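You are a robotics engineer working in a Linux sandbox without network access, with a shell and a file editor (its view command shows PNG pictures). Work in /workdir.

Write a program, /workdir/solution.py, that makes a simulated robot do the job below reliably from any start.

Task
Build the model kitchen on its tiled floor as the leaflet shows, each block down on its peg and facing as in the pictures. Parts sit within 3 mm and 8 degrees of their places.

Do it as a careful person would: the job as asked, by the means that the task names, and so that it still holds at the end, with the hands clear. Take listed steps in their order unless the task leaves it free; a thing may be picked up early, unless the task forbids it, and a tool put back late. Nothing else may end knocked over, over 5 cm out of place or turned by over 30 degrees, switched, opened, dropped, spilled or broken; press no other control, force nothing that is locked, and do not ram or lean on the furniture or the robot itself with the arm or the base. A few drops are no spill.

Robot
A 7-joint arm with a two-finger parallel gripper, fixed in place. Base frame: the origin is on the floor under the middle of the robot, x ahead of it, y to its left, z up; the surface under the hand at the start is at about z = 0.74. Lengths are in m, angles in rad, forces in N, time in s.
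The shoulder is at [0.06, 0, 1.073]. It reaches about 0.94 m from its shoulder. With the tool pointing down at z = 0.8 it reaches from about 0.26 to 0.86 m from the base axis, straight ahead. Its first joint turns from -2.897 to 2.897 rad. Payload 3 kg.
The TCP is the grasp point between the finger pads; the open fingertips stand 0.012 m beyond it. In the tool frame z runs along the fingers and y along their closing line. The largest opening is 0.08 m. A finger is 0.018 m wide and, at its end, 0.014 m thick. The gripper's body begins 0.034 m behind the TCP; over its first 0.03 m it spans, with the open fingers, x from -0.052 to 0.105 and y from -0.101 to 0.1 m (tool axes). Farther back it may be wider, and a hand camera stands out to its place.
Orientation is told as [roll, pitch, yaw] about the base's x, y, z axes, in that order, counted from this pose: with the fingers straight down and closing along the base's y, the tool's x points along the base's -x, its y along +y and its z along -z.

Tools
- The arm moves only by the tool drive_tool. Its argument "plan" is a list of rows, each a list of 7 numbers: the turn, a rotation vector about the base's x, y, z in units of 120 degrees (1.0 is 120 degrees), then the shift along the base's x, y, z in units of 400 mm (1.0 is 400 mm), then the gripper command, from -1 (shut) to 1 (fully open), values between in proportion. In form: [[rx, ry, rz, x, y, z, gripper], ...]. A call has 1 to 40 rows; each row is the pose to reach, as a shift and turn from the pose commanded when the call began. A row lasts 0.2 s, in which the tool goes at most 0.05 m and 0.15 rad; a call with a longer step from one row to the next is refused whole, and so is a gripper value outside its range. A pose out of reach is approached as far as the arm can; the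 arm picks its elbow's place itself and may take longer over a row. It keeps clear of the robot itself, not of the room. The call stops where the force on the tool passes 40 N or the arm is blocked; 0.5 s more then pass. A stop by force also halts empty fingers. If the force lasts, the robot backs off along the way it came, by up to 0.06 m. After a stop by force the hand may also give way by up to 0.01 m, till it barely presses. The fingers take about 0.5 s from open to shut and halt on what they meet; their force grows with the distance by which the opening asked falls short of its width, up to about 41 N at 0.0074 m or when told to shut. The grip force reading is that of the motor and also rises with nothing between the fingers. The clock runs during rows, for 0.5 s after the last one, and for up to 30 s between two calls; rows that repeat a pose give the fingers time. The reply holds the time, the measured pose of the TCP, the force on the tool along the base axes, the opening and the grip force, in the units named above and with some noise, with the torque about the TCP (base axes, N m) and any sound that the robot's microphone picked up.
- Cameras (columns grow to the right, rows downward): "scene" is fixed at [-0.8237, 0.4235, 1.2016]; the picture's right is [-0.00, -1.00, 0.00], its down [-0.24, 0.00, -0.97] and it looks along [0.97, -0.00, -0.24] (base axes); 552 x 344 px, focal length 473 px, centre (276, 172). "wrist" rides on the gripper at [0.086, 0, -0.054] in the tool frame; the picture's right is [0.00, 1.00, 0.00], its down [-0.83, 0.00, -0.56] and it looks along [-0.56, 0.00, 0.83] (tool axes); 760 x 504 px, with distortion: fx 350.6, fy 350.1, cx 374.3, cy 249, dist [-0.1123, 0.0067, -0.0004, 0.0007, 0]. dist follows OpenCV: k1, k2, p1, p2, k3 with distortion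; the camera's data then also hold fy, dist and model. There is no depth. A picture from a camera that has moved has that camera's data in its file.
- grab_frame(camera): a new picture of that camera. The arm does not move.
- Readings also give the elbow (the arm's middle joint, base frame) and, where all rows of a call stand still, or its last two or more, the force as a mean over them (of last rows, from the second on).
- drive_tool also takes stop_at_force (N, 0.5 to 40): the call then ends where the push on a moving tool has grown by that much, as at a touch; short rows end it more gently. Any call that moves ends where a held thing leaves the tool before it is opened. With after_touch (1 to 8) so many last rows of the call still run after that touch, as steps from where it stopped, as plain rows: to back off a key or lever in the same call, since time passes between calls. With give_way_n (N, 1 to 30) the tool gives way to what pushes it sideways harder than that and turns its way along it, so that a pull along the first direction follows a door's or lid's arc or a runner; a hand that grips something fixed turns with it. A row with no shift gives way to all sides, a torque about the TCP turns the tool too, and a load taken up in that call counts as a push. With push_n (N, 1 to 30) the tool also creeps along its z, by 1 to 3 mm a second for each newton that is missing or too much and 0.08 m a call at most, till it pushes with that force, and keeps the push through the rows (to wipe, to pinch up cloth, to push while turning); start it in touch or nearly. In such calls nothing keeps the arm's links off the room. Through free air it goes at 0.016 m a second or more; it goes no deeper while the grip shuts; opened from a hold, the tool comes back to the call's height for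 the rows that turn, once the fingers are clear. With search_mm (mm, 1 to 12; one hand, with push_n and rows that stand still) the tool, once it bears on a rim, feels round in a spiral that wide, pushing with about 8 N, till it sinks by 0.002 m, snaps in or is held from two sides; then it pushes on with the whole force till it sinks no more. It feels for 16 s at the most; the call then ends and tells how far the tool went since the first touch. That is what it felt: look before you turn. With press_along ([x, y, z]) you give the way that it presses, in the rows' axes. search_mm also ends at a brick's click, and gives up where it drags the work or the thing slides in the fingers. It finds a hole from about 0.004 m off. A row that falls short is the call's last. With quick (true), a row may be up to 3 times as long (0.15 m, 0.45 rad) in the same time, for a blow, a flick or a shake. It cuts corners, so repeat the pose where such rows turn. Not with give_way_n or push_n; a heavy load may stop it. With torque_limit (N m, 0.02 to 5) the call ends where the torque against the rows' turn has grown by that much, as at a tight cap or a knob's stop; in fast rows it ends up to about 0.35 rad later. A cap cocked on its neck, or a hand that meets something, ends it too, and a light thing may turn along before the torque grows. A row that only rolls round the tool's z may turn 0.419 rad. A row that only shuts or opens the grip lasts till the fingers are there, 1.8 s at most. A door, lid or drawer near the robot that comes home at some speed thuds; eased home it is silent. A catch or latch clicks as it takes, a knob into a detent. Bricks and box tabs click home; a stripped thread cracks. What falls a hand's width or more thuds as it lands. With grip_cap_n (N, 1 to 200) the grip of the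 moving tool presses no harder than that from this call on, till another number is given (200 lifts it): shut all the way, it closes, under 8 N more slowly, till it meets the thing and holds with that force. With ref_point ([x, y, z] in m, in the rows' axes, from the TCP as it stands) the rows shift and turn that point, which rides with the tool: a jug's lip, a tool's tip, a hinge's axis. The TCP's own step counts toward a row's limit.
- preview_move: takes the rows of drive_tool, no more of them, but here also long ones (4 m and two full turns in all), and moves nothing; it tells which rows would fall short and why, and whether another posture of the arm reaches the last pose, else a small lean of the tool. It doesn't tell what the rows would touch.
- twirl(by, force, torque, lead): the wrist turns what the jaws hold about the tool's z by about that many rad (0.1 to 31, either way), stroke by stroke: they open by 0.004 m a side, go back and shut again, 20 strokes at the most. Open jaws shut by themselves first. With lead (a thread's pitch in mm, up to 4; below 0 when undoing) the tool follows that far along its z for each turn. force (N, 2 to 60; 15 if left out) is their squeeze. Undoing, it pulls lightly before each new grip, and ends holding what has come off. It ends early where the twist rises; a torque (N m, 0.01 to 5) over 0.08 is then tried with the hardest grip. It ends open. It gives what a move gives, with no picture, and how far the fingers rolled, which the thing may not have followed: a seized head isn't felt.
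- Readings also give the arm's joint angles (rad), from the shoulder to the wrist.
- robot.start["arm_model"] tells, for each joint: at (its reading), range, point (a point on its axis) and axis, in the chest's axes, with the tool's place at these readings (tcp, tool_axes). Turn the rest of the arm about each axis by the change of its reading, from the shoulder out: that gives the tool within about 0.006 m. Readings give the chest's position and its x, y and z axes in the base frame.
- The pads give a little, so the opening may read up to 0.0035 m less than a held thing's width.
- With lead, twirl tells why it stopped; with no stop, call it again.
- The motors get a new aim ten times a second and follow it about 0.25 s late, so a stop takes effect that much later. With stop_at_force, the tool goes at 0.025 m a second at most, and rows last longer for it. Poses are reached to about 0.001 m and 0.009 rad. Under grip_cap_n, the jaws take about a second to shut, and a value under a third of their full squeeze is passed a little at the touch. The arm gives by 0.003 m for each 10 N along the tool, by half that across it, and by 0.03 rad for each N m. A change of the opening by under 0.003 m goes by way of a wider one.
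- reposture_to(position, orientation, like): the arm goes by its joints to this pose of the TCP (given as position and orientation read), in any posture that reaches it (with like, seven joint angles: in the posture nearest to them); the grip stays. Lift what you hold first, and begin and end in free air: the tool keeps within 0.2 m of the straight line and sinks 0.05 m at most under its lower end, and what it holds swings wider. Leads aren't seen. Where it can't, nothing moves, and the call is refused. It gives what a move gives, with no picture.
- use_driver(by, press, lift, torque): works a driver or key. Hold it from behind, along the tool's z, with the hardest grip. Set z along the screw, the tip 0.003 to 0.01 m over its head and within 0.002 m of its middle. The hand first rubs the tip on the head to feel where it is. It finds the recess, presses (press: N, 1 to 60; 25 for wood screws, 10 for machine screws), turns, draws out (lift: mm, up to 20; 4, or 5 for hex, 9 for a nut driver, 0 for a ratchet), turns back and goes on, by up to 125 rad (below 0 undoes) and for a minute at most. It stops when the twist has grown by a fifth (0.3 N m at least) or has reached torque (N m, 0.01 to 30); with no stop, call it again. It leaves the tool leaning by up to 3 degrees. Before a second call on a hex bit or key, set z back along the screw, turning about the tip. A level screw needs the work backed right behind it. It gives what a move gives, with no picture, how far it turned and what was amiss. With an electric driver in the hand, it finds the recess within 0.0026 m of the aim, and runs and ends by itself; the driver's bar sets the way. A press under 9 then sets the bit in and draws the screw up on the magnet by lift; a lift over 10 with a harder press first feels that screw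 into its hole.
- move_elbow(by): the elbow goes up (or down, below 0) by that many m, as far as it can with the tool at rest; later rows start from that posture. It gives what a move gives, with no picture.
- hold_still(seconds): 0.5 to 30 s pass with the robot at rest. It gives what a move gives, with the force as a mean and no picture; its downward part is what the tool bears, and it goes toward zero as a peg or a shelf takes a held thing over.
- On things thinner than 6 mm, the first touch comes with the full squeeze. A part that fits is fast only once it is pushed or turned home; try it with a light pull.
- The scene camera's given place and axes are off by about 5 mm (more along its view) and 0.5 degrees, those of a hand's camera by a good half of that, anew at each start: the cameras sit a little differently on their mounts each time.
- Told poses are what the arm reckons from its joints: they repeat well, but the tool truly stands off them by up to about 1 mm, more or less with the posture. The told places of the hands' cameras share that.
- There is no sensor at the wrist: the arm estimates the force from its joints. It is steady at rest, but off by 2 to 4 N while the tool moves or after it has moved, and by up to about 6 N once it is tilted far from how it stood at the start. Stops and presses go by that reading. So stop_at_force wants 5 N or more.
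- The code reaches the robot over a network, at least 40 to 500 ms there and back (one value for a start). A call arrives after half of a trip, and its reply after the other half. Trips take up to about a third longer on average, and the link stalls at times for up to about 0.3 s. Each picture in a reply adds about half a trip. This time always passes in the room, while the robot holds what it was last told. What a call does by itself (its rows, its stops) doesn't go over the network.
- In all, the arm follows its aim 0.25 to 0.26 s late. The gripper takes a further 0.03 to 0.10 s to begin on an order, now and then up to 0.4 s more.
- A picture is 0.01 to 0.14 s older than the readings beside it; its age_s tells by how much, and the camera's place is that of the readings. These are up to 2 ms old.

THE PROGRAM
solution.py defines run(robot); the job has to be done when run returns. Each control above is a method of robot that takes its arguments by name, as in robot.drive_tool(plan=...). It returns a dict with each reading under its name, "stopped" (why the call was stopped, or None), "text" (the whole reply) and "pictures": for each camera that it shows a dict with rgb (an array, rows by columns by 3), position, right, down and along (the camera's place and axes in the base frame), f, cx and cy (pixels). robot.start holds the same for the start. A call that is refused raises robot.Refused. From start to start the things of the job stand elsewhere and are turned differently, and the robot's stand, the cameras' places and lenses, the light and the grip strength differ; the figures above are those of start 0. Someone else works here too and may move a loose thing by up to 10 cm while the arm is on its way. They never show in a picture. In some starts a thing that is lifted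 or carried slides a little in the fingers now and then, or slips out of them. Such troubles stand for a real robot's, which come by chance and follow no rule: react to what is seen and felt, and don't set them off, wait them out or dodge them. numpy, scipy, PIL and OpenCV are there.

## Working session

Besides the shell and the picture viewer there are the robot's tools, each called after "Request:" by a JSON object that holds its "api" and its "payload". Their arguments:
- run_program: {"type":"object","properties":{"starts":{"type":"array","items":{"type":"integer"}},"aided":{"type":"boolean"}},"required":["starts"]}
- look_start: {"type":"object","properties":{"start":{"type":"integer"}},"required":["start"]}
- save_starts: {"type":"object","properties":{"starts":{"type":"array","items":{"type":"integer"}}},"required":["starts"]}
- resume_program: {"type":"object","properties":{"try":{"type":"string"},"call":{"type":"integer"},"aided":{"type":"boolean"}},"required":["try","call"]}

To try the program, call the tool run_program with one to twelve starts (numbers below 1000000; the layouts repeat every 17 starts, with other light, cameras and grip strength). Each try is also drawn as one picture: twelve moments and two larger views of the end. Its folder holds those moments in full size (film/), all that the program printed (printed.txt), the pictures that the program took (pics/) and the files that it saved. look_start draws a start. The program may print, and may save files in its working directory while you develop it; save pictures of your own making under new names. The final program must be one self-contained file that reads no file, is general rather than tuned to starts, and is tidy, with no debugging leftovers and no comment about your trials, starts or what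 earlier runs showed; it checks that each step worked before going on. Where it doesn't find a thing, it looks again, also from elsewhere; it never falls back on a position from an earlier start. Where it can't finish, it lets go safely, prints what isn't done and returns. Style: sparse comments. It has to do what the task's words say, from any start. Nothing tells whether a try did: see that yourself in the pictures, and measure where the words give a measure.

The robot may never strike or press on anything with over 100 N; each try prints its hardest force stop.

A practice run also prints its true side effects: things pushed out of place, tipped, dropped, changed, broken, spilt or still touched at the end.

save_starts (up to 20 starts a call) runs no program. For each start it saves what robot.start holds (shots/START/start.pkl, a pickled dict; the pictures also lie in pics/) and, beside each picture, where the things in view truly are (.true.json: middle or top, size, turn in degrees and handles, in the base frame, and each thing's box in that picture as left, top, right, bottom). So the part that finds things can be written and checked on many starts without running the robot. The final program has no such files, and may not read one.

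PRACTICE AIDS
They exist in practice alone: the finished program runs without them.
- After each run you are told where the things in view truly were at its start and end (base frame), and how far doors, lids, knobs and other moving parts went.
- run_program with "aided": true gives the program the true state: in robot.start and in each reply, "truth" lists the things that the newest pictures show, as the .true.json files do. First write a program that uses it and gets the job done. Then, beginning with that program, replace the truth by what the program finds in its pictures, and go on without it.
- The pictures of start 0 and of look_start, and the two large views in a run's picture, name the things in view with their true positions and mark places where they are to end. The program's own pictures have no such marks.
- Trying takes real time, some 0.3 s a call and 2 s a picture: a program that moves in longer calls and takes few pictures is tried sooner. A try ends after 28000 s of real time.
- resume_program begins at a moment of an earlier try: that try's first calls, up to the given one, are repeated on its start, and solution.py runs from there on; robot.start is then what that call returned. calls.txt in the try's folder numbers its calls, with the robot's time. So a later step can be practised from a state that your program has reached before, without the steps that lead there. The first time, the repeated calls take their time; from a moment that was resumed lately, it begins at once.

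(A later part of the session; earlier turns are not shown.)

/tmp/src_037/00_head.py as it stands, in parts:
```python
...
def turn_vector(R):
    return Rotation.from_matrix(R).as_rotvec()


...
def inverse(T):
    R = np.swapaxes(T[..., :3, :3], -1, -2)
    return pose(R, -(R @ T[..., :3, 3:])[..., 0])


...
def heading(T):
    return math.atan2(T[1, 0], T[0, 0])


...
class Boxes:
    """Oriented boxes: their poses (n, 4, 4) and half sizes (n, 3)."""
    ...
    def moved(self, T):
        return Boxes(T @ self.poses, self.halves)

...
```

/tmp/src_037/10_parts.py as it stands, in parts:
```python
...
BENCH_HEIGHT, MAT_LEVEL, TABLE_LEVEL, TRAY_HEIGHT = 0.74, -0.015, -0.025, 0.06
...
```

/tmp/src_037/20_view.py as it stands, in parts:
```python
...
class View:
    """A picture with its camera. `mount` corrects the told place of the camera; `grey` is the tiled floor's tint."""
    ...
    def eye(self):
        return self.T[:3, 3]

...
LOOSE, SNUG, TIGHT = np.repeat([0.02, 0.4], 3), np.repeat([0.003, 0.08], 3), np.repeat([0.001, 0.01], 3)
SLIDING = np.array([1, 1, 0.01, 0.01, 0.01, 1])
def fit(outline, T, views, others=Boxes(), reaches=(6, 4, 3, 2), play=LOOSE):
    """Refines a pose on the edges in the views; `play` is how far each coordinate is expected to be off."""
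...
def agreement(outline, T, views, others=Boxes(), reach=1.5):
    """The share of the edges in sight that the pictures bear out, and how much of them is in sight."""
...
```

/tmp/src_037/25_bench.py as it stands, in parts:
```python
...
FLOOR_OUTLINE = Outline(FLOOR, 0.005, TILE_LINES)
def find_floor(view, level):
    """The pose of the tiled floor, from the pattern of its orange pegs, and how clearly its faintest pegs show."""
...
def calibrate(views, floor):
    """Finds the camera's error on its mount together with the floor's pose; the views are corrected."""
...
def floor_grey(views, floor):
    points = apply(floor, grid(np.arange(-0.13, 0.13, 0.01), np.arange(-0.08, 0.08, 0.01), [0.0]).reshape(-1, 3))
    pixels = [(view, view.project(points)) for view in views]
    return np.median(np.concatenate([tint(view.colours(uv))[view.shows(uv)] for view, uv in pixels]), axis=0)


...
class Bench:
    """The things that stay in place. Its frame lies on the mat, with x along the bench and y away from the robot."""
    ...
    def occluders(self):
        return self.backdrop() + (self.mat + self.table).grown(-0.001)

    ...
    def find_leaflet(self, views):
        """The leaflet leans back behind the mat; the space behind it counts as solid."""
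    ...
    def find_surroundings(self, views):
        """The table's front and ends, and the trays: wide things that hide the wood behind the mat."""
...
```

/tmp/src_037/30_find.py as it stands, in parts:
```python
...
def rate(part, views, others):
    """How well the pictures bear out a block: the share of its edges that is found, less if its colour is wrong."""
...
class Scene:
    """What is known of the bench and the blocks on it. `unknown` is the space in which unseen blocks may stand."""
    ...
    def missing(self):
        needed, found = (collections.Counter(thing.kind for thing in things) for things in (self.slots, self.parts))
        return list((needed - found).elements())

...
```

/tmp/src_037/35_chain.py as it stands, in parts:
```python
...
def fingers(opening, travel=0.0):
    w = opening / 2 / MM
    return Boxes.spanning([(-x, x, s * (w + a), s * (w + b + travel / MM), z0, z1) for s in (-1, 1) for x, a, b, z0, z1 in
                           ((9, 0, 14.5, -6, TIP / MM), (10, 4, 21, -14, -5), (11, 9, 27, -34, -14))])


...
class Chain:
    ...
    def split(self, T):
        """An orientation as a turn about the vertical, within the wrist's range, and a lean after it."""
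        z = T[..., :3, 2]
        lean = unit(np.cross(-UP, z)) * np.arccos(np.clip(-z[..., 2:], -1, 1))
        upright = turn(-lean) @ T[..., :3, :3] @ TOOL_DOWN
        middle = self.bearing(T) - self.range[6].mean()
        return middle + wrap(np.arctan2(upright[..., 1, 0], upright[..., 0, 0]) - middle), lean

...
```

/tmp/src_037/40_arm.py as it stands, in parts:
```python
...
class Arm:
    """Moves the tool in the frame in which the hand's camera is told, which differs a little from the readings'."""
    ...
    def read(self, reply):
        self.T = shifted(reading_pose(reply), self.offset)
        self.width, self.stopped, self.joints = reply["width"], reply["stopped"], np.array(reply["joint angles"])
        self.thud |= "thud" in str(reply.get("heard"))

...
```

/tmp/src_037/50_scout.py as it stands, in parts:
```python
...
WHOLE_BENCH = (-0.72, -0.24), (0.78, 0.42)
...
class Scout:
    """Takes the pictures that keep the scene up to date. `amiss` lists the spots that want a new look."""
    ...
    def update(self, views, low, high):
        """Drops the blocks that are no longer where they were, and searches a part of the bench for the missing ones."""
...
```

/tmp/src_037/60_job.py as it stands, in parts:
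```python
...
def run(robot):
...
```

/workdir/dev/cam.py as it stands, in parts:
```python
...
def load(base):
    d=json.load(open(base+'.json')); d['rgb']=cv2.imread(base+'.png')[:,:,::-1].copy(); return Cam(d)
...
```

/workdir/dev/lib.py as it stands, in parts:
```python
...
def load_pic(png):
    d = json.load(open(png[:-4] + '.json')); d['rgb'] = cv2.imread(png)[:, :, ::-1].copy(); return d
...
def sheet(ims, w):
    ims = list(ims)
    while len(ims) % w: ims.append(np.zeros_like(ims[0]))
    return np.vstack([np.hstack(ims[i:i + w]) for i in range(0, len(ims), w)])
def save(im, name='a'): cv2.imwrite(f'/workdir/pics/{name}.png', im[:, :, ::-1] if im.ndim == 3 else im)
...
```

```bash
cd /workdir && cat > dev/replay.py <<'EOF'
exec(open('dev/lib.py').read())
def views_of(run):
    files=sorted(glob.glob(f'/workdir/runs/{run}/pics/*wrist.png'))
    return files
def setup(run,k=1):
    files=views_of(run); cam=None
    start=pickle.load(open(f"/workdir/shots/{int(run.split('start')[1])%17}/start.pkl",'rb'))
    class R: pass
    R.start=start; arm=Arm(R)
    def view(n,mount=np.eye(4),grey=None,width=0.08):
        return View(load_pic(files[n]),mount,fingers(width).moved(inverse(arm.camera)),grey)
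    floor,clarity=find_floor(view(k),BENCH_HEIGHT-TABLE_LEVEL); V=[view(n) for n in range(k+1,k+5)]
    print('clarity',clarity,floor[:3,3],math.degrees(heading(floor)))
    floor,mount=calibrate(V,floor); grey=floor_grey(V,floor); V+=[view(n) for n in range(k+5,k+19)]
    print('floor',floor[:3,3],math.degrees(heading(floor)),'mount',mount[:3,3],turn_vector(mount[:3,:3]),'grey',grey)
    for v in V: v.grey=grey; v.T=v.told@mount
    sc=Scene(); sc.bench=b=Bench(V[:4],floor,np.array([.06,0,1.07])); b.find_leaflet(V); b.find_surroundings(V)
    print('frame',b.frame[:3,3],math.degrees(heading(b.frame)),'table',(inverse(b.frame)@b.table.poses[0])[:3,3],b.table.halves,'trays',len(b.trays))
    return sc,V,lambda n,width=0.08: view(n,mount,grey,width),files
if __name__=='__main__' and len(sys.argv)>1:
    sc,V,view,files=setup(sys.argv[1])
    S=Scout(None,sc); S.surveys=1; S.update(V,*WHOLE_BENCH)
    print('missing',[k.name for k in sc.missing()])
    for p in sc.parts: print(p.kind.name,p.centre,round(float(rate(p,V,sc.occluders(p))),2))
    save(sheet([cv2.resize(v.rgb,None,fx=.42,fy=.42) for v in V[:16]],4))
EOF
time python3 dev/replay.py 037_start118
```

```text
clarity 0.36137938 [0.4712 0.2893 0.765 ] -46.0
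floor [0.472  0.2916 0.7653] -45.31285949204875 mount [-0.0024  0.0058  0.0004] [-0.0028  0.002   0.0009] grey [ 0.1208 -0.1481  4.9273]
frame [0.5118 0.3325 0.7503] -45.30816360035241 table [ 0.      0.1975 -0.035 ] [[0.755  0.4025 0.025 ]] trays 2
missing ['wide drawer', 'low drawer', 'low drawer', 'hob', 'splashback', 'hood', 'oven', 'coffee machine', 'cupboard', 'cupboard', 'fridge', 'larder', 'larder', 'island unit', 'island unit', 'island unit', 'tap']
island top [0.5783 0.4507 0.755 ] 0.48
scale [0.7141 0.2078 0.757 ] 0.3
real	2m4.319s
user	2m3.609s
sys	0m0.528s
```

View /workdir/runs/037_start114/film.png

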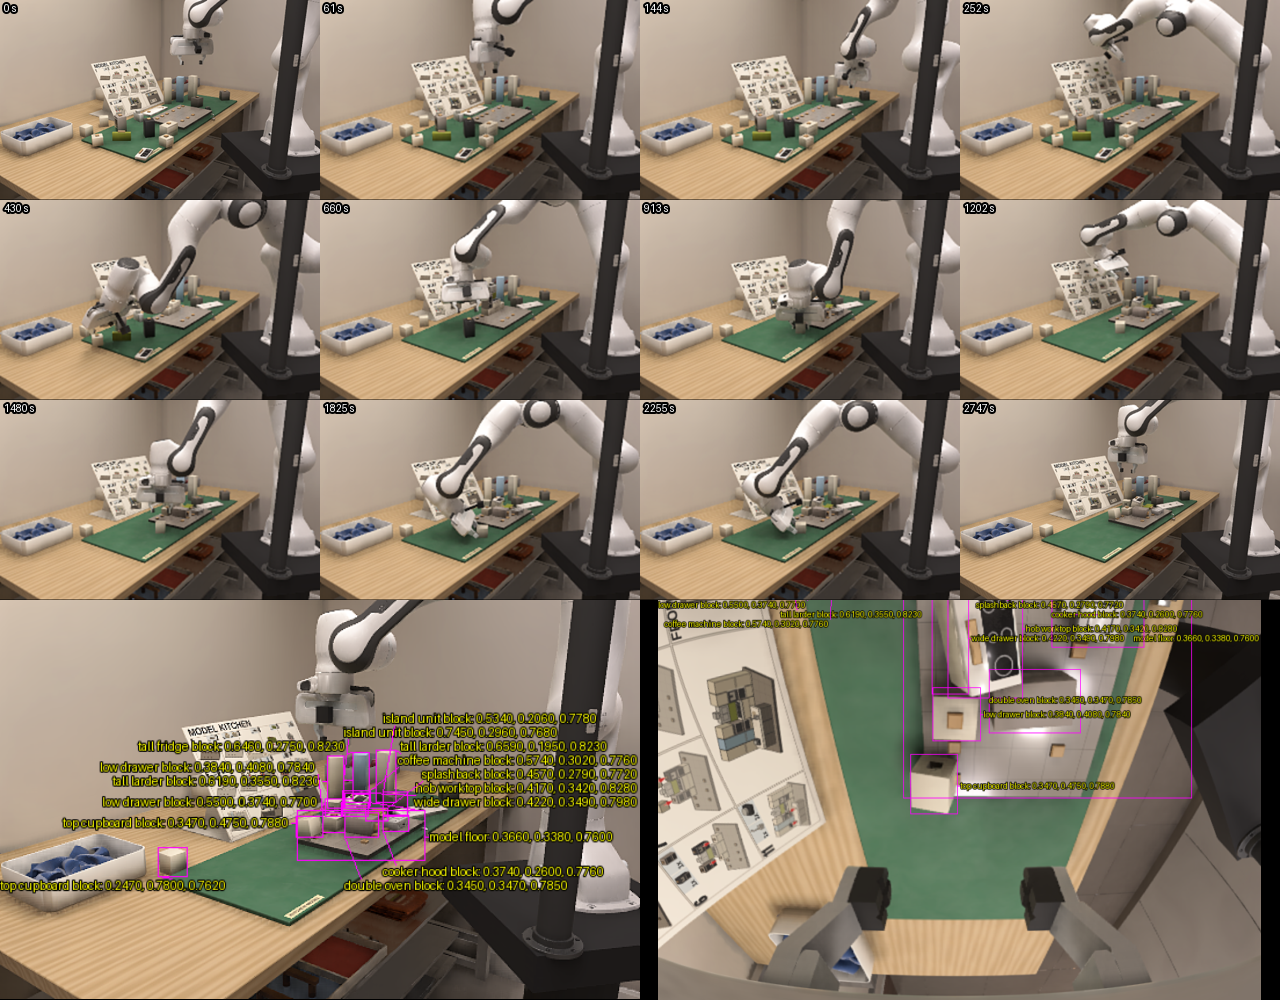

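```bash
cd /workdir && cat src/30_find.py
```

```text
# ---------------------------------------------------------------- finding blocks

class Part:
    """A block. `ways` lists the turns of its frame that fit its shape, each with its log odds against the present one."""

    def __init__(self, kind, T):
        self.kind, self.T, self.slot = kind, T, None
        self.ways = [(0.0, Q) for Q in pose(kind.turns(0.004))]
        self.views, self.inspected, self.inspections, self.moves, self.skew = [], False, 0, 0, None

    @property
    def rivals(self):
        """The other ways round that are not yet ruled out."""
        return [Q for odds, Q in self.ways if odds > -11 and min(angle_between(Q, same) for same in self.kind.likenesses) > 1]

    @property
    def centre(self):
        return self.T[:3, 3]

    @property
    def boxes(self):
        return self.kind.boxes.moved(self.T)


def solids(parts):
    return join(part.boxes for part in parts)


def nearest_views(views, point, count):
    """The pictures that show the point from nearest by."""
    showing = [view for view in views if view.shows(view.project(point + 0.006 * CORNERS)).all()]
    return sorted(showing, key=lambda view: np.linalg.norm(view.eye - point))[:count]


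def colour_match(tints, colour, upward=1.0):
    """How like a colour the tints are; faces that look sideways are darker and take on the ground's hue."""
    aside = 1 - upward
    spread = np.float32([*(0.03 + 0.1 * np.abs(colour[:2]) + 0.02 * (abs(colour[2]) > 0.4) + 0.08 * aside), 0.3 + 0.1 * aside])
    return np.exp(-0.5 * np.square((tints - colour + np.float32([0, 0.05, 0.55]) * aside) / spread).sum(-1))


def face_points(half, axis, sign, steps):
    return np.roll(grid(steps, steps, [sign]).reshape(-1, 3), axis + 1, 1) * half


def resting_turns(kind, tilts):
    """The ways in which a block's body may lie, or lean by these angles."""
    shapes = {tuple(np.abs(R) @ kind.half): R for R in QUARTER_TURNS}
    result = []
    for (half, R), tilt in itertools.product(shapes.items(), tilts):
        if tilt == 0 and half[0] < half[1] or half[2] > 3 * min(half) and kind.half[2] < half[2]:
            continue
        lean = turn([0, tilt, 0]) @ R
        span = 2 * math.pi if tilt else math.pi / (2 if half[0] == half[1] else 1)
        radius = np.linalg.norm((CORNERS * kind.half @ lean.T)[:, :2], axis=1).max()
        result.append(turn_z(np.linspace(0, span, math.ceil(span / min(0.3, 0.007 / radius)), endpoint=False)) @ lean)
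    return np.concatenate(result)


class Search:
    """Looks for blocks in a part of the bench, by the colour of their upper faces and by their edges."""

    CELL, BOTTOM, TOP = np.array([0.004, 0.004, 0.006]), -0.003, 0.215
    PASSES = ((0,), 0.66, False), ((0,), 0.6, False), ((0, 0.3), 0.57, True), ((0, 0.3, 0.6, 0.9), 0.5, False)

    def __init__(self, bench, views, low, high):
        self.bench, self.views = bench, views
        xs, ys, zs = (np.arange(*span) for span in zip((*low, self.BOTTOM), (*high, self.TOP), self.CELL))
        points = np.stack([np.float32(apply(bench.frame, grid(xs, ys, [z])[:, :, 0])) for z in zs], 2)
        self.taken = np.stack([share(views, points[:, :, k], [THING]) > 0.5 for k in range(len(zs))], 2)
        self.taken &= ndimage.binary_dilation(self.taken[:, :, :4].any(2), iterations=12)[..., None]
        self.taken[self.taken] = ~bench.occluders().contain(points[self.taken])
        self.places, self.points = points[:, :, 0].astype(float), points[self.taken]

    def leave_out(self, parts, perched):
        """Gathers the tints of the taken cells, but for those that known blocks account for.

        With `perched` the search is on top of the built blocks, which then only hide what is behind them."""
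        self.others, self.tints = self.bench.occluders() + solids(parts), []
        self.below = [part for part in parts if part.slot and perched]
        known, below = solids(part for part in parts if part not in self.below), solids(self.below)
        wanted = below.grown(0.1 * UP + 0.04).contain(self.points) if self.below else True
        for view in self.views:
            uv = in_batches(view.project, self.points)
            shown = wanted & (view.lookup(view.free * ~view.silhouette(known), uv) > 0)
            if self.below and shown.any():
                shown[shown] = ~below.hide(view.eye, self.points[shown])
            self.tints.append((shown, view.lookup(view.tints, uv[shown])))

    def colour_volume(self, colour):
        match, seen = np.zeros(len(self.points), np.float32), np.full(len(self.points), 0.8, np.float32)
        for shown, tints in self.tints:
            match[shown] += colour_match(tints, colour)
            seen[shown] += 1
        volume = np.zeros(self.taken.shape, np.float32)
        volume[self.taken] = match / seen
        return volume

    def seeds(self, kind, tilts, count=5000):
        """Poses on the ground whose upper faces have the block's colour, unlike what is round them."""
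        bench, size, volume = self.bench, np.array(self.taken.shape), self.colour_volume(kind.colour)
        i, j = np.nonzero(ndimage.maximum_filter(volume.max(2), 5 + int(0.02 * max(tilts) / self.CELL[0])) > 0.25)
        places = self.places[i, j]
        usable = ~bench.trays.contain(places) & bench.table.grown((0.005, 0.005, 1)).contain(places)
        if self.below:
            usable &= solids(self.below).grown(UP + 0.005).contain(places)
        i, j, places = i[usable], j[usable], places[usable]
        ground, turns, found = bench.level(places, 0.005 * bool(self.below), self.below), resting_turns(kind, tilts), []

        def match(cells, offsets):
            at = np.clip(np.rint(cells[:, None] + offsets / self.CELL).astype(int), 0, size - 1)
            return volume[at[..., 0], at[..., 1], at[..., 2]].mean(1)

        for n, R in enumerate(turns):
            axis = np.abs(R[2]).argmax()
            face = face_points(1.0, axis, np.sign(R[2, axis]), (-1, 0, 1))
            spread = face * (np.arange(3) != axis)
            height = ground + np.abs(R[2]) @ kind.half
            cells = np.column_stack([i, j, (height - bench.frame[2, 3] - self.BOTTOM) / self.CELL[2]])
            inner = match(cells, (face - 0.3 * spread) * kind.half @ R.T)
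            good = np.flatnonzero(inner > 0.15)
            score = inner[good] - 0.7 * match(cells[good], (face * kind.half + 0.008 * spread)[spread.any(1)] @ R.T)
            best = np.argsort(-score)[:count // 10]
            found.append((score[best], np.full(len(best), n), np.column_stack([places[good[best], :2], height[good[best]]])))
        scores, turned, centres = (np.concatenate(column) for column in zip(*found))
        best = np.argsort(-scores)[:count]
        return pose(bench.frame[:3, :3] @ turns[turned[best]], centres[best]), np.maximum(scores[best], 0.02)

    def candidates(self, kind, tilts, count):
        poses, scores = self.seeds(kind, tilts)
        scores *= kind.body.clearance(poses, self.bench.backdrop(), 0.0) > -0.008
        regions = np.rint(poses[:, :3, 3] / 0.05)
        for region in np.unique(regions, axis=0):
            inside = (regions == region).all(1)
            views = nearest_views(self.views, poses[inside, :3, 3].mean(0), 5)
            scores[inside] = scores[inside] ** 0.3 * rough_score(kind.half, views, poses[inside])
        extents = np.einsum("nij,j,nkj->nik", poses[:, :3, :3], kind.half, poses[:, :3, :3])
        for _ in range(count):
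            if not (scores > 0.1).any():
                return
            k = scores.argmax()
            alike = np.abs(extents - extents[k]).max((1, 2)) < 0.1 * kind.half.max()
            scores[alike & (np.linalg.norm(poses[:, :3, 3] - poses[k, :3, 3], axis=1) < 0.012)] = 0
            views = nearest_views(self.views, poses[k, :3, 3], 5)
            spread = 0.004, min(0.15, 0.006 / kind.half.max())
            T = climb(functools.partial(rough_score, kind.half, views), kind.half, poses[k:k + 1], spread, tries=70)[0][0]
            part = Part(kind, fit(kind.plain, T, views, self.others, (5, 3, 2, 2)))
            rating = rate(part, self.views, self.others)
            scores[kind.body.moved(part.T).contain(poses[:, :3, 3])] *= 0.85 if rating < 0.65 else 0.6
            yield rating, part

    def find(self, kinds, known):
        """Finds as many as it can of the kinds (which may repeat): first the plain cases, then the hard ones."""
        found, kinds = [], list(kinds)
        for tilts, least, perched in self.PASSES:
            if not kinds or perched and not any(part.slot for part in known):
                continue
            self.leave_out(known + found, perched)
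            pool = [pair for kind in dict.fromkeys(kinds) for pair in self.candidates(kind, tilts, 8 + 4 * kinds.count(kind))]
            for rating, part in sorted(pool, key=lambda pair: -pair[0] - 2 * pair[1].kind.half.sum()):
                others = self.bench.occluders() + solids(known + found)
                likely = rating > least - 0.12 and part.kind in kinds and self.rests(part, others)
                if likely and rate(part, self.views, others) > least:
                    found.append(part)
                    kinds.remove(part.kind)
        return found

    def rests(self, part, others):
        """Whether a block may be where it seems to be: not in the ground or in another one, nor in the air."""
        corners = part.kind.body.moved(part.T).corners()
        gap = part.kind.body.clearance(part.T[None], others)[0]
        if np.abs(part.T[2, :3]).max() > 0.997:
            grounded = corners[:, 2].min() < self.bench.level(part.centre[None], 0.004)[0] + 0.006
        else:
            grounded = (corners[:, 2] - self.bench.level(corners, 0.008)).min() < 0.007
        return (grounded or gap < 0.002) and gap > -0.006 and (corners[:, 2] - self.bench.level(corners, -0.008)).min() > -0.006


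def rate(part, views, others):
    """How well the pictures bear out a block: the share of its edges that is found, less if its colour is wrong."""
    kind, views = part.kind, nearest_views(views, part.centre, 6)
    match = total = 1e-6
    for axis, sign, view in itertools.product(range(3), (-1, 1), views):
        normal = sign * part.T[:3, axis]
        weight = unit(view.eye - part.centre - normal * kind.half[axis]) @ normal / kind.half[axis]
        if weight > 0:
            points = apply(part.T, face_points(kind.half, axis, sign, np.linspace(-0.8, 0.8, 4)))
            uv = view.project(points)
            uv = uv[view.shows(uv) & ~others.hide(view.eye, points)]
            match += weight * colour_match(view.lookup(view.tints, uv), kind.colour, float(normal[2])).sum()
            total += weight * len(uv)
    edges, amount = agreement(kind.plain, part.T, views, others)
    edges, colour = edges * min(1.0, amount / len(kind.plain.points) * 1.5), match / total
    return edges * min(1.0, colour / 0.35) ** 0.5 + 0.1 * (colour - 0.5)


def unexplained(view, bench, parts, margin):
    """A picture's cover with the known things HIDDEN; on the kitchen's tops, what has sharp edges counts as a THING."""
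    known = bench.backdrop() + FLOOR[1:].moved(bench.floor) + MAT_LABEL.moved(bench.frame) + solids(parts)
    tops, bare = bench.tops(part for part in parts if part.kind is not HOB), np.zeros_like(view.free)
    for T, half in zip(tops.poses, tops.halves):
        top = Boxes(shifted(T, half * UP), (half - 0.0025) * (1 - UP))
        v, u = np.nonzero(view.silhouette(top) * view.free)
        if len(u) > 500:
            points = view.on_level(np.column_stack([u, v]), top.poses[0, 2, 3])
            bare[v, u] |= ~known.grown(0.0025 * (1 - UP) - 0.0005 * UP).hide(view.eye, points)
    shade = view.tints[..., 2].astype(np.float32)
    sharp = np.uint8(np.hypot(*np.gradient(shade)) > 0.075) * bare
    sharp = ndimage.binary_fill_holes(cv2.morphologyEx(sharp, cv2.MORPH_CLOSE, np.ones((7, 7))))
    return np.where(bare, np.where(ndimage.binary_erosion(sharp), THING, MAT), view.cover * ~view.silhouette(known.grown(margin)))


def leftovers(bench, views, parts, low, high, size):
    """Spots, best first, where something of about this size stands that no known thing accounts for."""
    cell = 0.003
    points = apply(bench.frame, grid(*(np.arange(a, b, cell) for a, b in zip(low, high)), [0.0])[:, :, 0])
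    points[..., 2] = bench.level(points.reshape(-1, 3), parts=parts).reshape(points.shape[:2]) + 0.011
    cover = np.array([view.lookup(unexplained(view, bench, parts, 0.003), view.project(points)) for view in views])
    taken = (cover == THING).sum(0) / ((cover != HIDDEN).sum(0) + 1.0)
    contrast = ndimage.uniform_filter(taken, round(size / cell)) - ndimage.uniform_filter(taken, round(4 * size / cell) + 1)
    peaks = (contrast == ndimage.maximum_filter(contrast, 15)) & (contrast > 0.3)
    spots, known = points[peaks][np.argsort(-contrast[peaks])], (solids(parts) + bench.backdrop()).grown(0.005)
    return [spot for spot in spots if bench.table.grown(UP).contain(spot[None])[0] and not known.contain(spot[None])[0]
            and not bench.leaflet.grown(0.015).hide(spot + UP, spot[None])[0]]


def find_small(kind, spot, bench, views, parts):
    """Fits a small block to the silhouettes and edges round a spot. Returns how well it fits, and the block."""
    cell, views, others = 0.00125, nearest_views(views, spot, 7), bench.occluders() + solids(parts)
    origin = spot - (0.06, 0.06, 0.03)
    points = origin + grid(np.arange(96), np.arange(96), np.arange(56)).reshape(-1, 3) * cell
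    taken, shown = np.zeros((2, len(points)))
    for view in views:
        cover = view.lookup(unexplained(view, bench, parts, 0.0), view.project(points))
        cover[bench.mat.hide(view.eye, points) & ~bench.mat.contain(points)] = HIDDEN
        taken, shown = taken + (cover == THING), shown + (cover != HIDDEN)
    volume = ndimage.gaussian_filter((taken / (shown + 0.3)).reshape(96, 96, 56) ** 1.5, 0.7)
    (samples, weights), near = kind.probes, [part for part in parts if part.boxes.grown(0.05).contain(spot[None])[0]]

    def score(poses):
        at = np.clip(np.rint((apply(poses, samples) - origin) / cell).astype(int), 0, np.array(volume.shape) - 1)
        corners = apply(poses, kind.boxes.corners())
        gap = (corners[..., 2] - bench.level(corners.reshape(-1, 3), -0.002, near).reshape(len(poses), -1)).min(1)
        return volume[at[..., 0], at[..., 1], at[..., 2]] @ weights - 25 * np.abs(gap) + 0.05 * poses[:, 2, 2]

    places = spot + grid(*[np.arange(-0.015, 0.016, 0.003)] * 2, [0.0]).reshape(-1, 3)
    seeds = []
    for R in (turn_z(np.arange(6) * math.pi / 12)[:, None] @ QUARTER_TURNS).reshape(-1, 3, 3):
        places[:, 2] = bench.level(places, parts=near) - (kind.boxes.corners() @ R[2]).min()
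        seeds.append(pose(R, places[score(pose(R, places)).argmax()]))
    seeds = np.array(seeds)[np.argsort(-score(np.array(seeds)))]
    seeds = np.concatenate([seeds[seeds[:, 2, 2] > 0.5][:8], seeds[seeds[:, 2, 2] < 0.5][:12]])
    poses, scores = climb(score, kind.half, seeds, (0.002, 0.15), rounds=9, tries=60)
    chosen = np.r_[np.argsort(-scores[:8])[:5], 8 + np.argsort(-scores[8:])[:6]]
    refined = [fit(kind.outline, T, views, others, (6, 4, 3, 2, 2), np.repeat([0.003, 0.15], 3)) for T in poses[chosen]]
    ratings = score(np.array(refined)) + [agreement(kind.outline, T, views, others)[0] for T in refined]
    return ratings.max(), Part(kind, refined[ratings.argmax()])


def refind_small(part, bench, views, parts):
    """A small block's pose by its edges in close pictures, and their agreement."""
    outline, others = part.kind.outline, bench.occluders() + solids(parts)
    guesses = [find_small(part.kind, part.centre, bench, views, parts)[1].T]
    guesses += [pose(R @ T[:3, :3], T[:3, 3]) for T in (part.T, guesses[0]) for R in turn_z(np.arange(12) * math.pi / 6)]
    fits = [fit(outline, T, views, others, (8, 5, 3, 2, 2), np.repeat([0.003, 0.2], 3)) for T in guesses]
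    T = max(fits, key=lambda T: support(outline, T, views, others))
    return T, agreement(outline, T, views, others)[0]


def orient(part, views, others, close):
    """Weighs the ways in which a block may lie against further pictures, and turns its frame the likeliest way."""
    kind, fits, options = part.kind, {}, []
    for odds, Q in part.ways:
        shape = tuple(np.abs(Q[:3, :3]) @ kind.half)
        if shape not in fits:
            T = fit(kind.plain, part.T @ Q, part.views or views[:6], others, (6, 4, 3, 2), SNUG)
            fits[shape] = np.array([T] + [fit(kind.plain, T, [view], others, (3, 2), TIGHT) for view in views]) @ Q.T
        T, *seen = fits[shape] @ Q
        marks = sum(pattern.evidence(S, view, others.grown(0.002)) for pattern in kind.patterns for S, view in zip(seen, views))
        edges = [support(kind.outline, S, [view], others) for S, view in zip(seen[:6], views)]
        odds += 2500 * min(kind.extras.clearance(T[None], others, 0.0)[0] + 0.0015, 0) * close
        options.append((odds + (marks + 25 * sum(edges) if close else 0.6 * marks + 5 * sum(edges) + 3 * T[2, 2]), Q, T))
    best, turned, part.T = max(options, key=lambda option: option[0])
    part.ways = [(odds - best, turned.T @ Q) for odds, Q, _ in options]


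def laid_flat(kind, T, bench):
    """The pose that a block takes if it tips onto its lowest face."""
    axis = np.abs(T[2, :3]).argmax()
    up = T[:3, axis] * np.sign(T[2, axis])
    R = turn(unit(np.cross(up, UP)) * math.acos(min(1.0, up[2]))) @ T[:3, :3]
    foot = T[:3, 3] - up * kind.half[axis]
    return pose(R, (*foot[:2], bench.level(foot[None])[0] + kind.half[axis]))


def refit(part, views, others, bench):
    """Fits a block's pose afresh, flat on the ground unless the pictures say otherwise. Returns it and their agreement."""
    outline, reaches = part.kind.outline, (10, 7, 5, 3, 2)
    free = fit(outline, part.T, views, others, reaches, SNUG)
    flat = fit(outline, laid_flat(part.kind, free, bench), views, others, reaches, SNUG * SLIDING)
    flat = fit(outline, flat, views, others, (2,), TIGHT * (1, 1, 0.3, 0.1, 0.1, 1))
    shares = [agreement(outline, T, views, others)[0] for T in (free, flat)]
    corners = part.kind.body.moved(flat).corners()
    gap = min((corners[:, 2] - bench.level(corners, -0.003)).min(), part.kind.body.clearance(flat[None], others, 0.0)[0])
    return (flat, shares[1]) if shares[1] > shares[0] - 0.06 and gap >= -0.005 else (free, shares[0])


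class Scene:
    """What is known of the bench and the blocks on it. `unknown` is the space in which unseen blocks may stand."""

    def __init__(self):
        self.bench, self.unknown, self.parts, self.slots = None, Boxes(), [], leaflet_steps()

    def place(self, slot):
        return self.bench.floor @ slot.T

    def loose(self):
        return [part for part in self.parts if part.slot is None]

    def built(self):
        return [part for part in self.parts if part.slot is not None]

    def uppermost(self):
        """The built blocks on which no other one lies."""
        return [part for part in self.built()
                if not self.others(part).contain(apply(part.T, (part.kind.half + 0.007)[None] * UP))[0]]

    def unseat(self, part):
        """Counts a block as loose again, and so the blocks on it."""
        for other in self.built():
            if part.slot and other.slot and other.slot.on is part.slot:
                self.unseat(other)
        part.slot, part.inspected, part.views = None, False, []

    def open_slots(self):
        return [slot for slot in self.slots if all(part.slot is not slot for part in self.parts)]

    def missing(self):
        needed, found = (collections.Counter(thing.kind for thing in things) for things in (self.slots, self.parts))
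        return list((needed - found).elements())

    def others(self, part=None):
        return solids(other for other in self.parts if other is not part)

    def obstacles(self, without=None):
        return self.unknown + self.others(without) + (self.bench.fixtures() if self.bench else Boxes())

    def fixed(self, without=None):
        return self.bench.fixtures() + solids(part for part in self.built() if part is not without)

    def occluders(self, without=None):
        return self.bench.occluders() + self.others(without)

    def outline(self):
        """The edges of the floor and of what is built on it, in the floor's frame."""
        return Outline(FLOOR + solids(self.built()).moved(inverse(self.bench.floor)), 0.003, TILE_LINES)

    def kitchen(self, before=None):
        """The blocks as they will stand when it is that slot's turn."""
        return join(slot.kind.boxes.moved(self.place(slot)) for slot in self.slots[:self.slots.index(before) if before else None])
```

```bash
cd /workdir && sed -n 1,296p src/20_view.py | grep -n "def \|^[A-Z]" ; sed -n '/^def edge_rows/,/^def rough_score/p' src/20_view.py; sed -n '/^def rough_score/,$p' src/20_view.py
cat > /tmp/c1.py <<'EOF'
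import sys; sys.argv=sys.argv[:1]
exec(open('dev/replay.py').read())
files=views_of('037_start118')
V=[View(load_pic(files[n]),np.eye(4),Boxes()) for n in range(1,6)]
ims=[]
for v in V:
    f,c=find_floor(v,BENCH_HEIGHT-TABLE_LEVEL)
    T=fit(FLOOR_OUTLINE,f,[v],Boxes(),(10,7,5,3,2),SNUG*SLIDING)
    print(v.eye,f[:3,3],round(c,2),T[:3,3],round(math.degrees(heading(T)),2),agreement(FLOOR_OUTLINE,T,[v],Boxes()))
EOF
python3 /tmp/c1.py
```

```text
5:HIDDEN, THING, WOOD, MAT = range(4)
6:WOOD_HUE, MAT_HUE = (0.073, -0.173), (-0.37, -0.153)
9:def tint(rgb):
15:def has_hue(tints, hue, least, aside):
23:    def __init__(self, picture, mount=np.eye(4), blind=Boxes(), grey=None):
36:    def eye(self):
39:    def within(self, frame):
45:    def project(self, points):
54:    def slope(self, points):
59:    def rays(self, uv):
64:    def on_level(self, uv, z):
68:    def silhouette(self, boxes):
75:    def lookup(self, image, uv):
82:    def shows(self, uv):
85:    def colours(self, uv):
90:    def flattened(self, T, xs, ys):
96:    def tints(self):
105:    def cover(self):
112:    def edge_map(self):
131:    def find_edges(self, points, tangents, thin, reach):
158:    def __init__(self, boxes, spacing, lines=(), tubes=(), core=Boxes()):
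182:    def near(self, point, radius):
188:    def visible(self, view, T, others=Boxes()):
201:def edge_rows(outline, T, view, index, reach, about):
208:def robust_step(J, offset, strength, scale, stiffness, pull):
217:LOOSE, SNUG, TIGHT = np.repeat([0.02, 0.4], 3), np.repeat([0.003, 0.08], 3), np.repeat([0.001, 0.01], 3)
218:SLIDING = np.array([1, 1, 0.01, 0.01, 0.01, 1])
221:def fit(outline, T, views, others=Boxes(), reaches=(6, 4, 3, 2), play=LOOSE):
237:def agreement(outline, T, views, others=Boxes(), reach=1.5):
250:def support(outline, T, views, others):
256:BOX_EDGES = np.array([(i, j) for i, j in itertools.combinations(range(8), 2) if np.abs(CORNERS[i] - CORNERS[j]).sum() == 2])
257:EDGE_MIDDLES = CORNERS[BOX_EDGES].mean(1)
260:def rough_score(half, views, poses):
284:def climb(score, half, poses, spread, rounds=7, tries=40):
def edge_rows(outline, T, view, index, reach, about):
    """Weighted linear equations for a small motion of T that brings its edges onto the picture's."""
    points = apply(T, outline.points[index])
    offset, strength, slope = view.find_edges(points, outline.tangents[index] @ T[:3, :3].T, outline.thin[index], reach)
    return np.hstack([slope, np.cross(points - about, slope)]), offset, strength


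def robust_step(J, offset, strength, scale, stiffness, pull):
    """Solves J step = offset, outliers aside, against springs that pull the step towards `pull`."""
    step = np.zeros(J.shape[1])
    for spread in (2.0, 1.3, 1.0, 1.0):
        weighted = J.T * (strength / (1 + ((offset - J @ step) / (scale * spread)) ** 2) ** 2)
        step = np.linalg.solve(weighted @ J + np.diag(stiffness), weighted @ offset + stiffness * pull)
    return step


LOOSE, SNUG, TIGHT = np.repeat([0.02, 0.4], 3), np.repeat([0.003, 0.08], 3), np.repeat([0.001, 0.01], 3)
SLIDING = np.array([1, 1, 0.01, 0.01, 0.01, 1])


def fit(outline, T, views, others=Boxes(), reaches=(6, 4, 3, 2), play=LOOSE):
    """Refines a pose on the edges in the views; `play` is how far each coordinate is expected to be off."""
    about = apply(T, outline.points.mean(0))
    total = np.zeros(6)
    for reach in reaches:
        seen = [(view, outline.visible(view, T, others)[0]) for view in views]
        rows = [edge_rows(outline, T, view, index, reach, about + total[:3]) for view, index in seen if len(index)]
        if not rows:
            break
        J, offset, strength = (np.concatenate(column) for column in zip(*rows))
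        step = robust_step(J, offset, strength, 0.4 * reach, (0.5 * reach / play) ** 2, -total)
        T = twisted(T, step, about + total[:3])
        total += step
    return T


def agreement(outline, T, views, others=Boxes(), reach=1.5):
    """The share of the edges in sight that the pictures bear out, and how much of them is in sight."""
    found = expected = 0.0
    for view in views:
        index, silhouette = outline.visible(view, T, others)
        if len(index):
            _, offset, strength = edge_rows(outline, T, view, index, reach + 0.5, T[:3, 3])
            weight = np.where(silhouette, 1.0, 0.5)
            found += weight @ (strength * np.exp(-0.5 * (offset / reach) ** 2))
            expected += weight.sum()
    return found / (expected + 1.0), expected


def support(outline, T, views, others):
    """Like the agreement, but higher for a pose that accounts for more edges."""
    share, amount = agreement(outline, T, views, others)
    return 1.6 * (share - 0.3) * amount / outline.size


BOX_EDGES = np.array([(i, j) for i, j in itertools.combinations(range(8), 2) if np.abs(CORNERS[i] - CORNERS[j]).sum() == 2])
EDGE_MIDDLES = CORNERS[BOX_EDGES].mean(1)


def rough_score(half, views, poses):
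def rough_score(half, views, poses):
    """For many poses of a box: how much of its edges lies near edges in the pictures."""
    if len(poses) > 3000:
        return in_batches(functools.partial(rough_score, half, views), poses, 3000)
    points = apply(poses, np.vstack([CORNERS, EDGE_MIDDLES]) * half)
    found, expected = np.zeros(len(poses)), np.full(len(poses), 30.0)
    for view in views:
        eye = ((view.eye - poses[:, None, :3, 3]) @ poses[:, :3, :3]).astype(np.float32)
        faces = ((eye * np.float32(EDGE_MIDDLES) > half) @ np.ones(3, np.float32))
        uv = np.float32(view.project(points) / 2 + 1.5)
        first, middle, last = uv[:, BOX_EDGES[:, 0]], uv[:, 8:], uv[:, BOX_EDGES[:, 1]]
        du, dv = np.moveaxis(last - first, -1, 0)
        weight = np.minimum(np.hypot(du, dv), 45) * np.float32([0, 1, 0.5])[faces.astype(int)]
        layer = np.rint(np.arctan2(dv, du) * (6 / math.pi) + 12).astype(np.int32) % 6
        _, rows, columns = view.edge_map.shape
        for end, f in itertools.product((first, last), (0.25, 0.75)):
            at = f * end + (1 - f) * middle
            u, v = np.clip(at[..., 0], 0, columns - 1).astype(np.int32), np.clip(at[..., 1], 0, rows - 1).astype(np.int32)
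            near = view.edge_map.take((layer * rows + v) * columns + u)
            found += (weight * near).sum(1) / 255
            expected += (weight * (near > 0)).sum(1)
    return found / expected


def climb(score, half, poses, spread, rounds=7, tries=40):
    """Moves each pose of a box to where its score is higher, by random steps that shrink."""
    random = np.random.default_rng(0)
    for k in range(rounds):
        steps = random.normal(size=(len(poses), tries, 6)) * np.repeat(spread, 3) * 0.76 ** k
        steps *= random.random(steps.shape) < 0.6
        steps[:, 0] = 0
        pivots = apply(poses, random.uniform(-1, 1, (tries, 3)) * half)
        R = turn(steps[..., 3:])
        moved = pose(R, pivots + steps[..., :3] - (R @ pivots[..., None])[..., 0]) @ poses[:, None]
        scores = score(moved.reshape(-1, 4, 4)).reshape(len(poses), tries)
        poses = moved[np.arange(len(poses)), scores.argmax(1)]
    return poses, scores.max(1)
[ 0.4562 -0.0494  1.1858] [0.4712 0.2893 0.765 ] 0.36 [0.4728 0.2955 0.765 ] -45.23 (np.float64(0.520713229217704), np.float64(647.0))
[0.59   0.1665 1.0354] [0.4777 0.3045 0.765 ] 0.41 [0.4758 0.308  0.765 ] -45.54 (np.float64(0.4385443825053605), np.float64(606.0))
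[0.3524 0.4123 1.0346] [0.4663 0.2981 0.765 ] 0.42 [0.4685 0.2981 0.765 ] -45.07 (np.float64(0.4613171097351939), np.float64(558.0))
[0.4353 0.2544 1.0464] [0.4763 0.298  0.765 ] 0.42 [0.4763 0.2994 0.765 ] -45.39 (np.float64(0.40894942302632514), np.float64(569.0))
[0.3562 0.178  1.0045] [0.4768 0.2973 0.765 ] 0.41 [0.4772 0.2995 0.765 ] -45.22 (np.float64(0.4401892705202923), np.float64(610.0))
```

```bash
cd /workdir && awk '$2>880 && $2<1130' runs/037_start114/calls.txt | awk '{printf "%s:%s%s ", $1,int($2),($4=="grab_frame"?"P":($4=="drive_tool"?"":substr($4,1,4)))}'; echo; ls runs/037_start114/pics | sed -n '5,12p'; cat > /tmp/sh.py <<'EOF'
exec(open('dev/lib.py').read())
run,lo,hi=sys.argv[1],int(sys.argv[2]),int(sys.argv[3]); sc=float(sys.argv[4]); w=int(sys.argv[5])
ims=[]
for f in sorted(glob.glob(f'/workdir/runs/{run}/pics/*wrist.png'),key=lambda f:int(os.path.basename(f).split('_')[0])):
    n=int(os.path.basename(f).split('_')[0])
    if lo<=n<=hi:
        im=cv2.resize(cv2.imread(f)[:,:,::-1],None,fx=sc,fy=sc,interpolation=cv2.INTER_AREA).copy()
        cv2.putText(im,str(n),(4,18),0,.6,(255,255,0),2); ims.append(im)
save(sheet(ims,w),'b'); print(len(ims))
EOF
```

```text
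375:886 376:886P 377:888 378:888 379:891 380:892 381:894 382:894P 383:903 384:905 385:906P 386:907 387:910 388:911 389:913 390:914 391:915P 392:921 393:925 394:925P 395:927 396:928 397:929 398:930 399:931 400:935 401:937 402:937P 403:948 404:948P 405:949 406:950 407:952 408:954 409:955 410:956P 411:964 412:966 413:966P 414:967 415:970 416:971 417:973 418:974 419:975P 420:980 421:980P 422:983 423:983P 424:992 425:992P 426:993 427:994 428:995 429:996 430:998 431:1000 432:1001 433:1003 434:1003P 435:1004 436:1011 437:1016 438:1016P 439:1020 440:1020P 441:1023 442:1023P 443:1027 444:1028P 445:1033 446:1033P 447:1056 448:1059 449:1060P 450:1061 451:1064 452:1065 453:1067 454:1068 455:1068P 456:1074 457:1074P 458:1076 459:1076P 460:1086 461:1086P 462:1087 463:1088 464:1089 465:1090 466:1092 467:1094 468:1095 469:1097 470:1097P 471:1099 472:1105 473:1110 474:1111P 475:1115 476:1115P 477:1118 478:1118P 479:1122 480:1122P 481:1127 482:1127P 
002_wrist.json
002_wrist.png
005_wrist.json
005_wrist.png
009_wrist.json
009_wrist.png
012_wrist.json
012_wrist.png
```

```bash
cd /workdir && cat > /tmp/sh.py <<'EOF'
exec(open('dev/lib.py').read())
run,lo,hi=sys.argv[1],int(sys.argv[2]),int(sys.argv[3]); sc=float(sys.argv[4]); w=int(sys.argv[5])
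calls=[int(l.split()[0]) for l in open(f'/workdir/runs/{run}/calls.txt') if 'grab_frame' in l]
ims=[]
files=sorted(glob.glob(f'/workdir/runs/{run}/pics/*wrist.png'),key=lambda f:int(os.path.basename(f).split('_')[0]))[1:]
print(len(files),len(calls))
for n,f in zip(calls,files):
    if lo<=n<=hi:
        im=cv2.resize(cv2.imread(f)[:,:,::-1],None,fx=sc,fy=sc,interpolation=cv2.INTER_AREA).copy()
        cv2.putText(im,str(n),(4,18),0,.6,(255,255,0),2); ims.append(im)
save(sheet(ims,w),'b'); print(len(ims))
EOF
python3 /tmp/sh.py 037_start114 400 475 0.5 4
```

```text
371 371
21
```

View /workdir/pics/b.png

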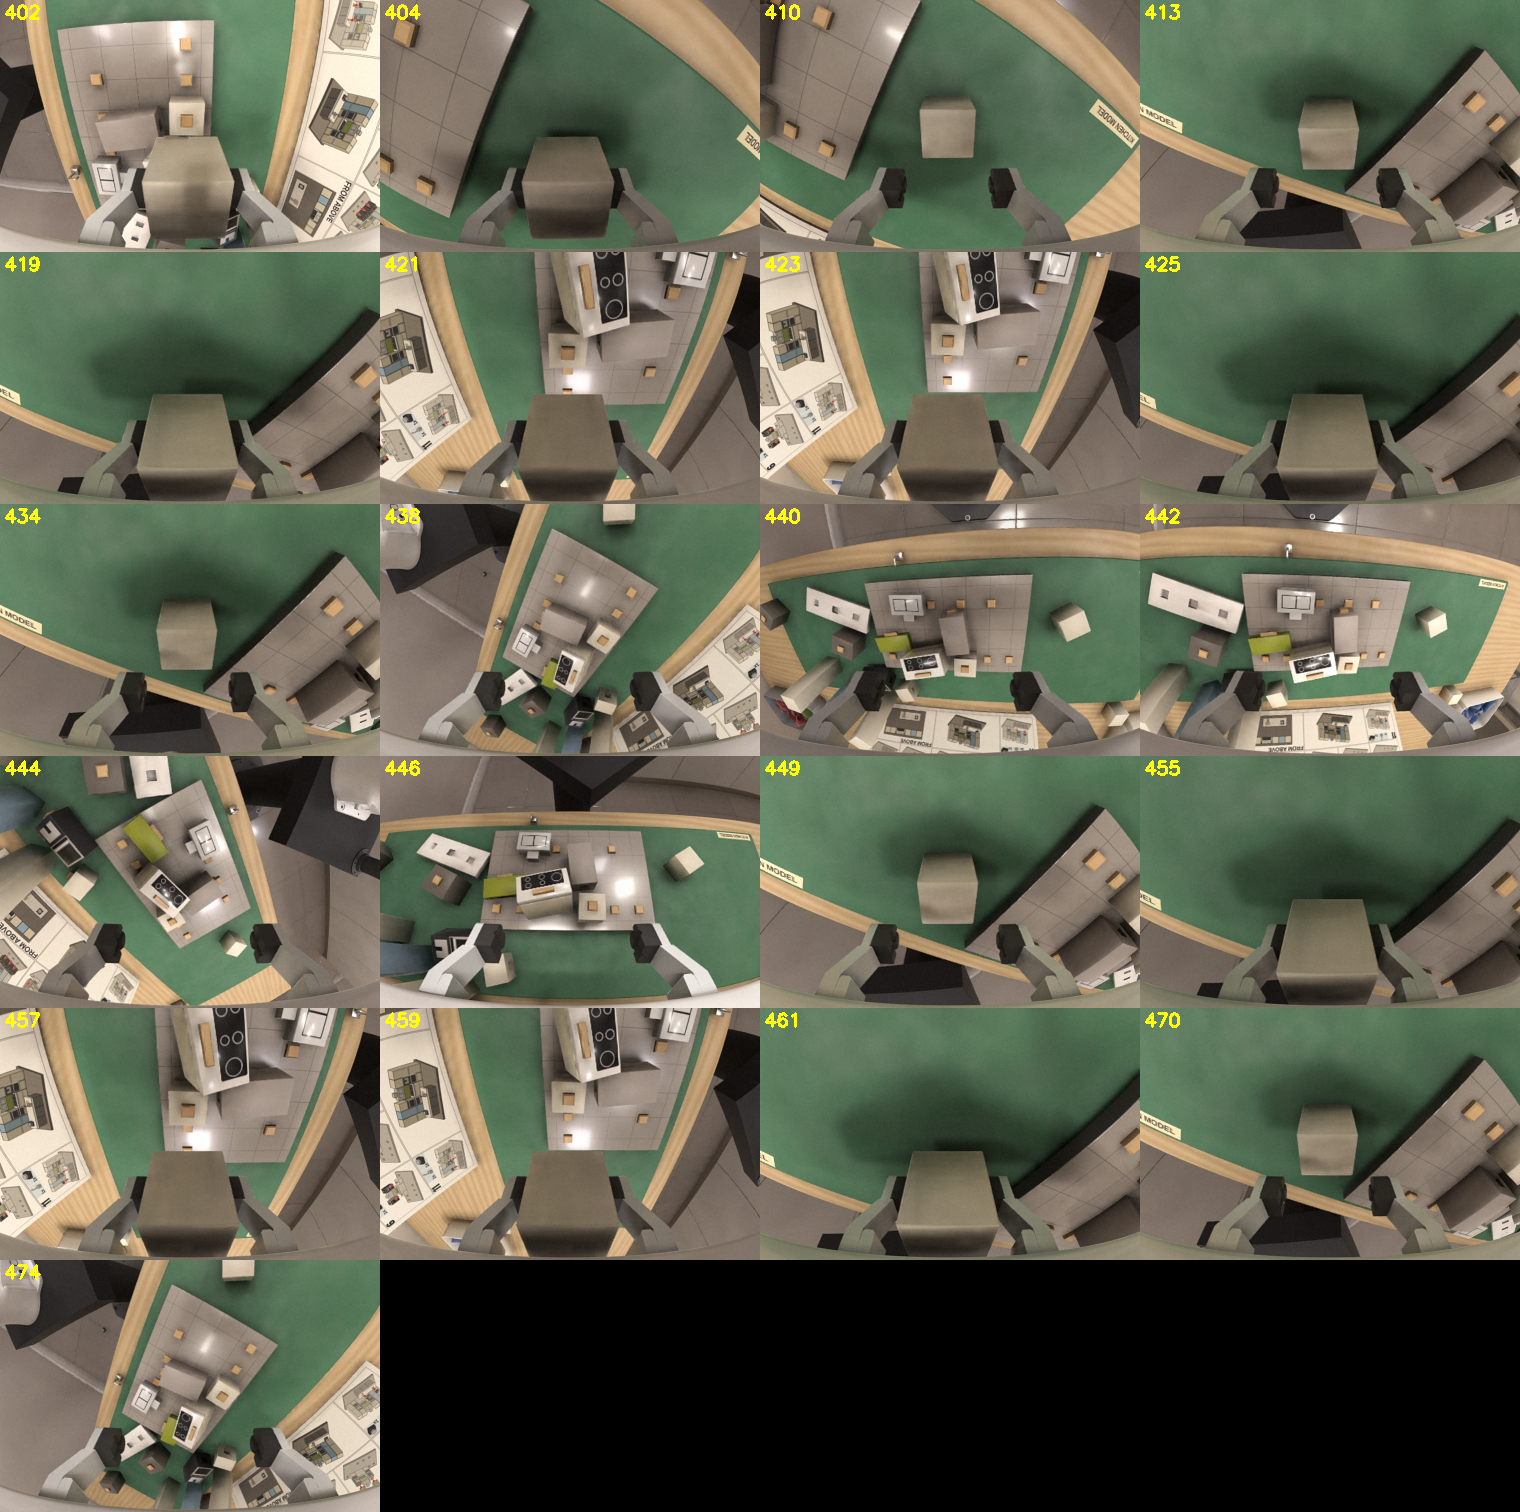

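```bash
cd /workdir && python3 /tmp/sh.py 037_start114 290 385 0.36 6; awk '$1>285 && $1<386' runs/037_start114/calls.txt | awk '{printf "%s:%s%s ", $1,int($2),($4=="grab_frame"?"P":($4=="drive_tool"?"":substr($4,1,4)))}'
```

```text
371 371
25
286:668P 287:673 288:673P 289:675 290:676 291:677 292:679 293:680 294:682 295:683 296:685 297:685P 298:693 299:693P 300:698 301:698P 302:702 303:703P 304:704move 305:709 306:709P 307:711move 308:717 309:718P 310:726 311:726P 312:734move 313:740 314:740P 315:741 316:744 317:746 318:747 319:749 320:749P 321:753 322:753P 323:755 324:756 325:758 326:759 327:761 328:761P 329:770 330:774 331:774P 332:780 333:780P 334:781 335:785 336:786 337:788 338:789 339:789P 340:796 341:801 342:801P 343:803 344:804 345:808 346:810 347:810P 348:821 349:827 350:827P 351:829 352:830 353:831 354:832 355:834 356:835 357:837 358:837P 359:848 360:850 361:850P 362:851 363:854 364:856 365:857 366:859 367:859P 368:863 369:864P 370:866 371:867 372:870 373:872 374:872P 375:886 376:886P 377:888 378:888 379:891 380:892 381:894 382:894P 383:903 384:905 385:906P 
```

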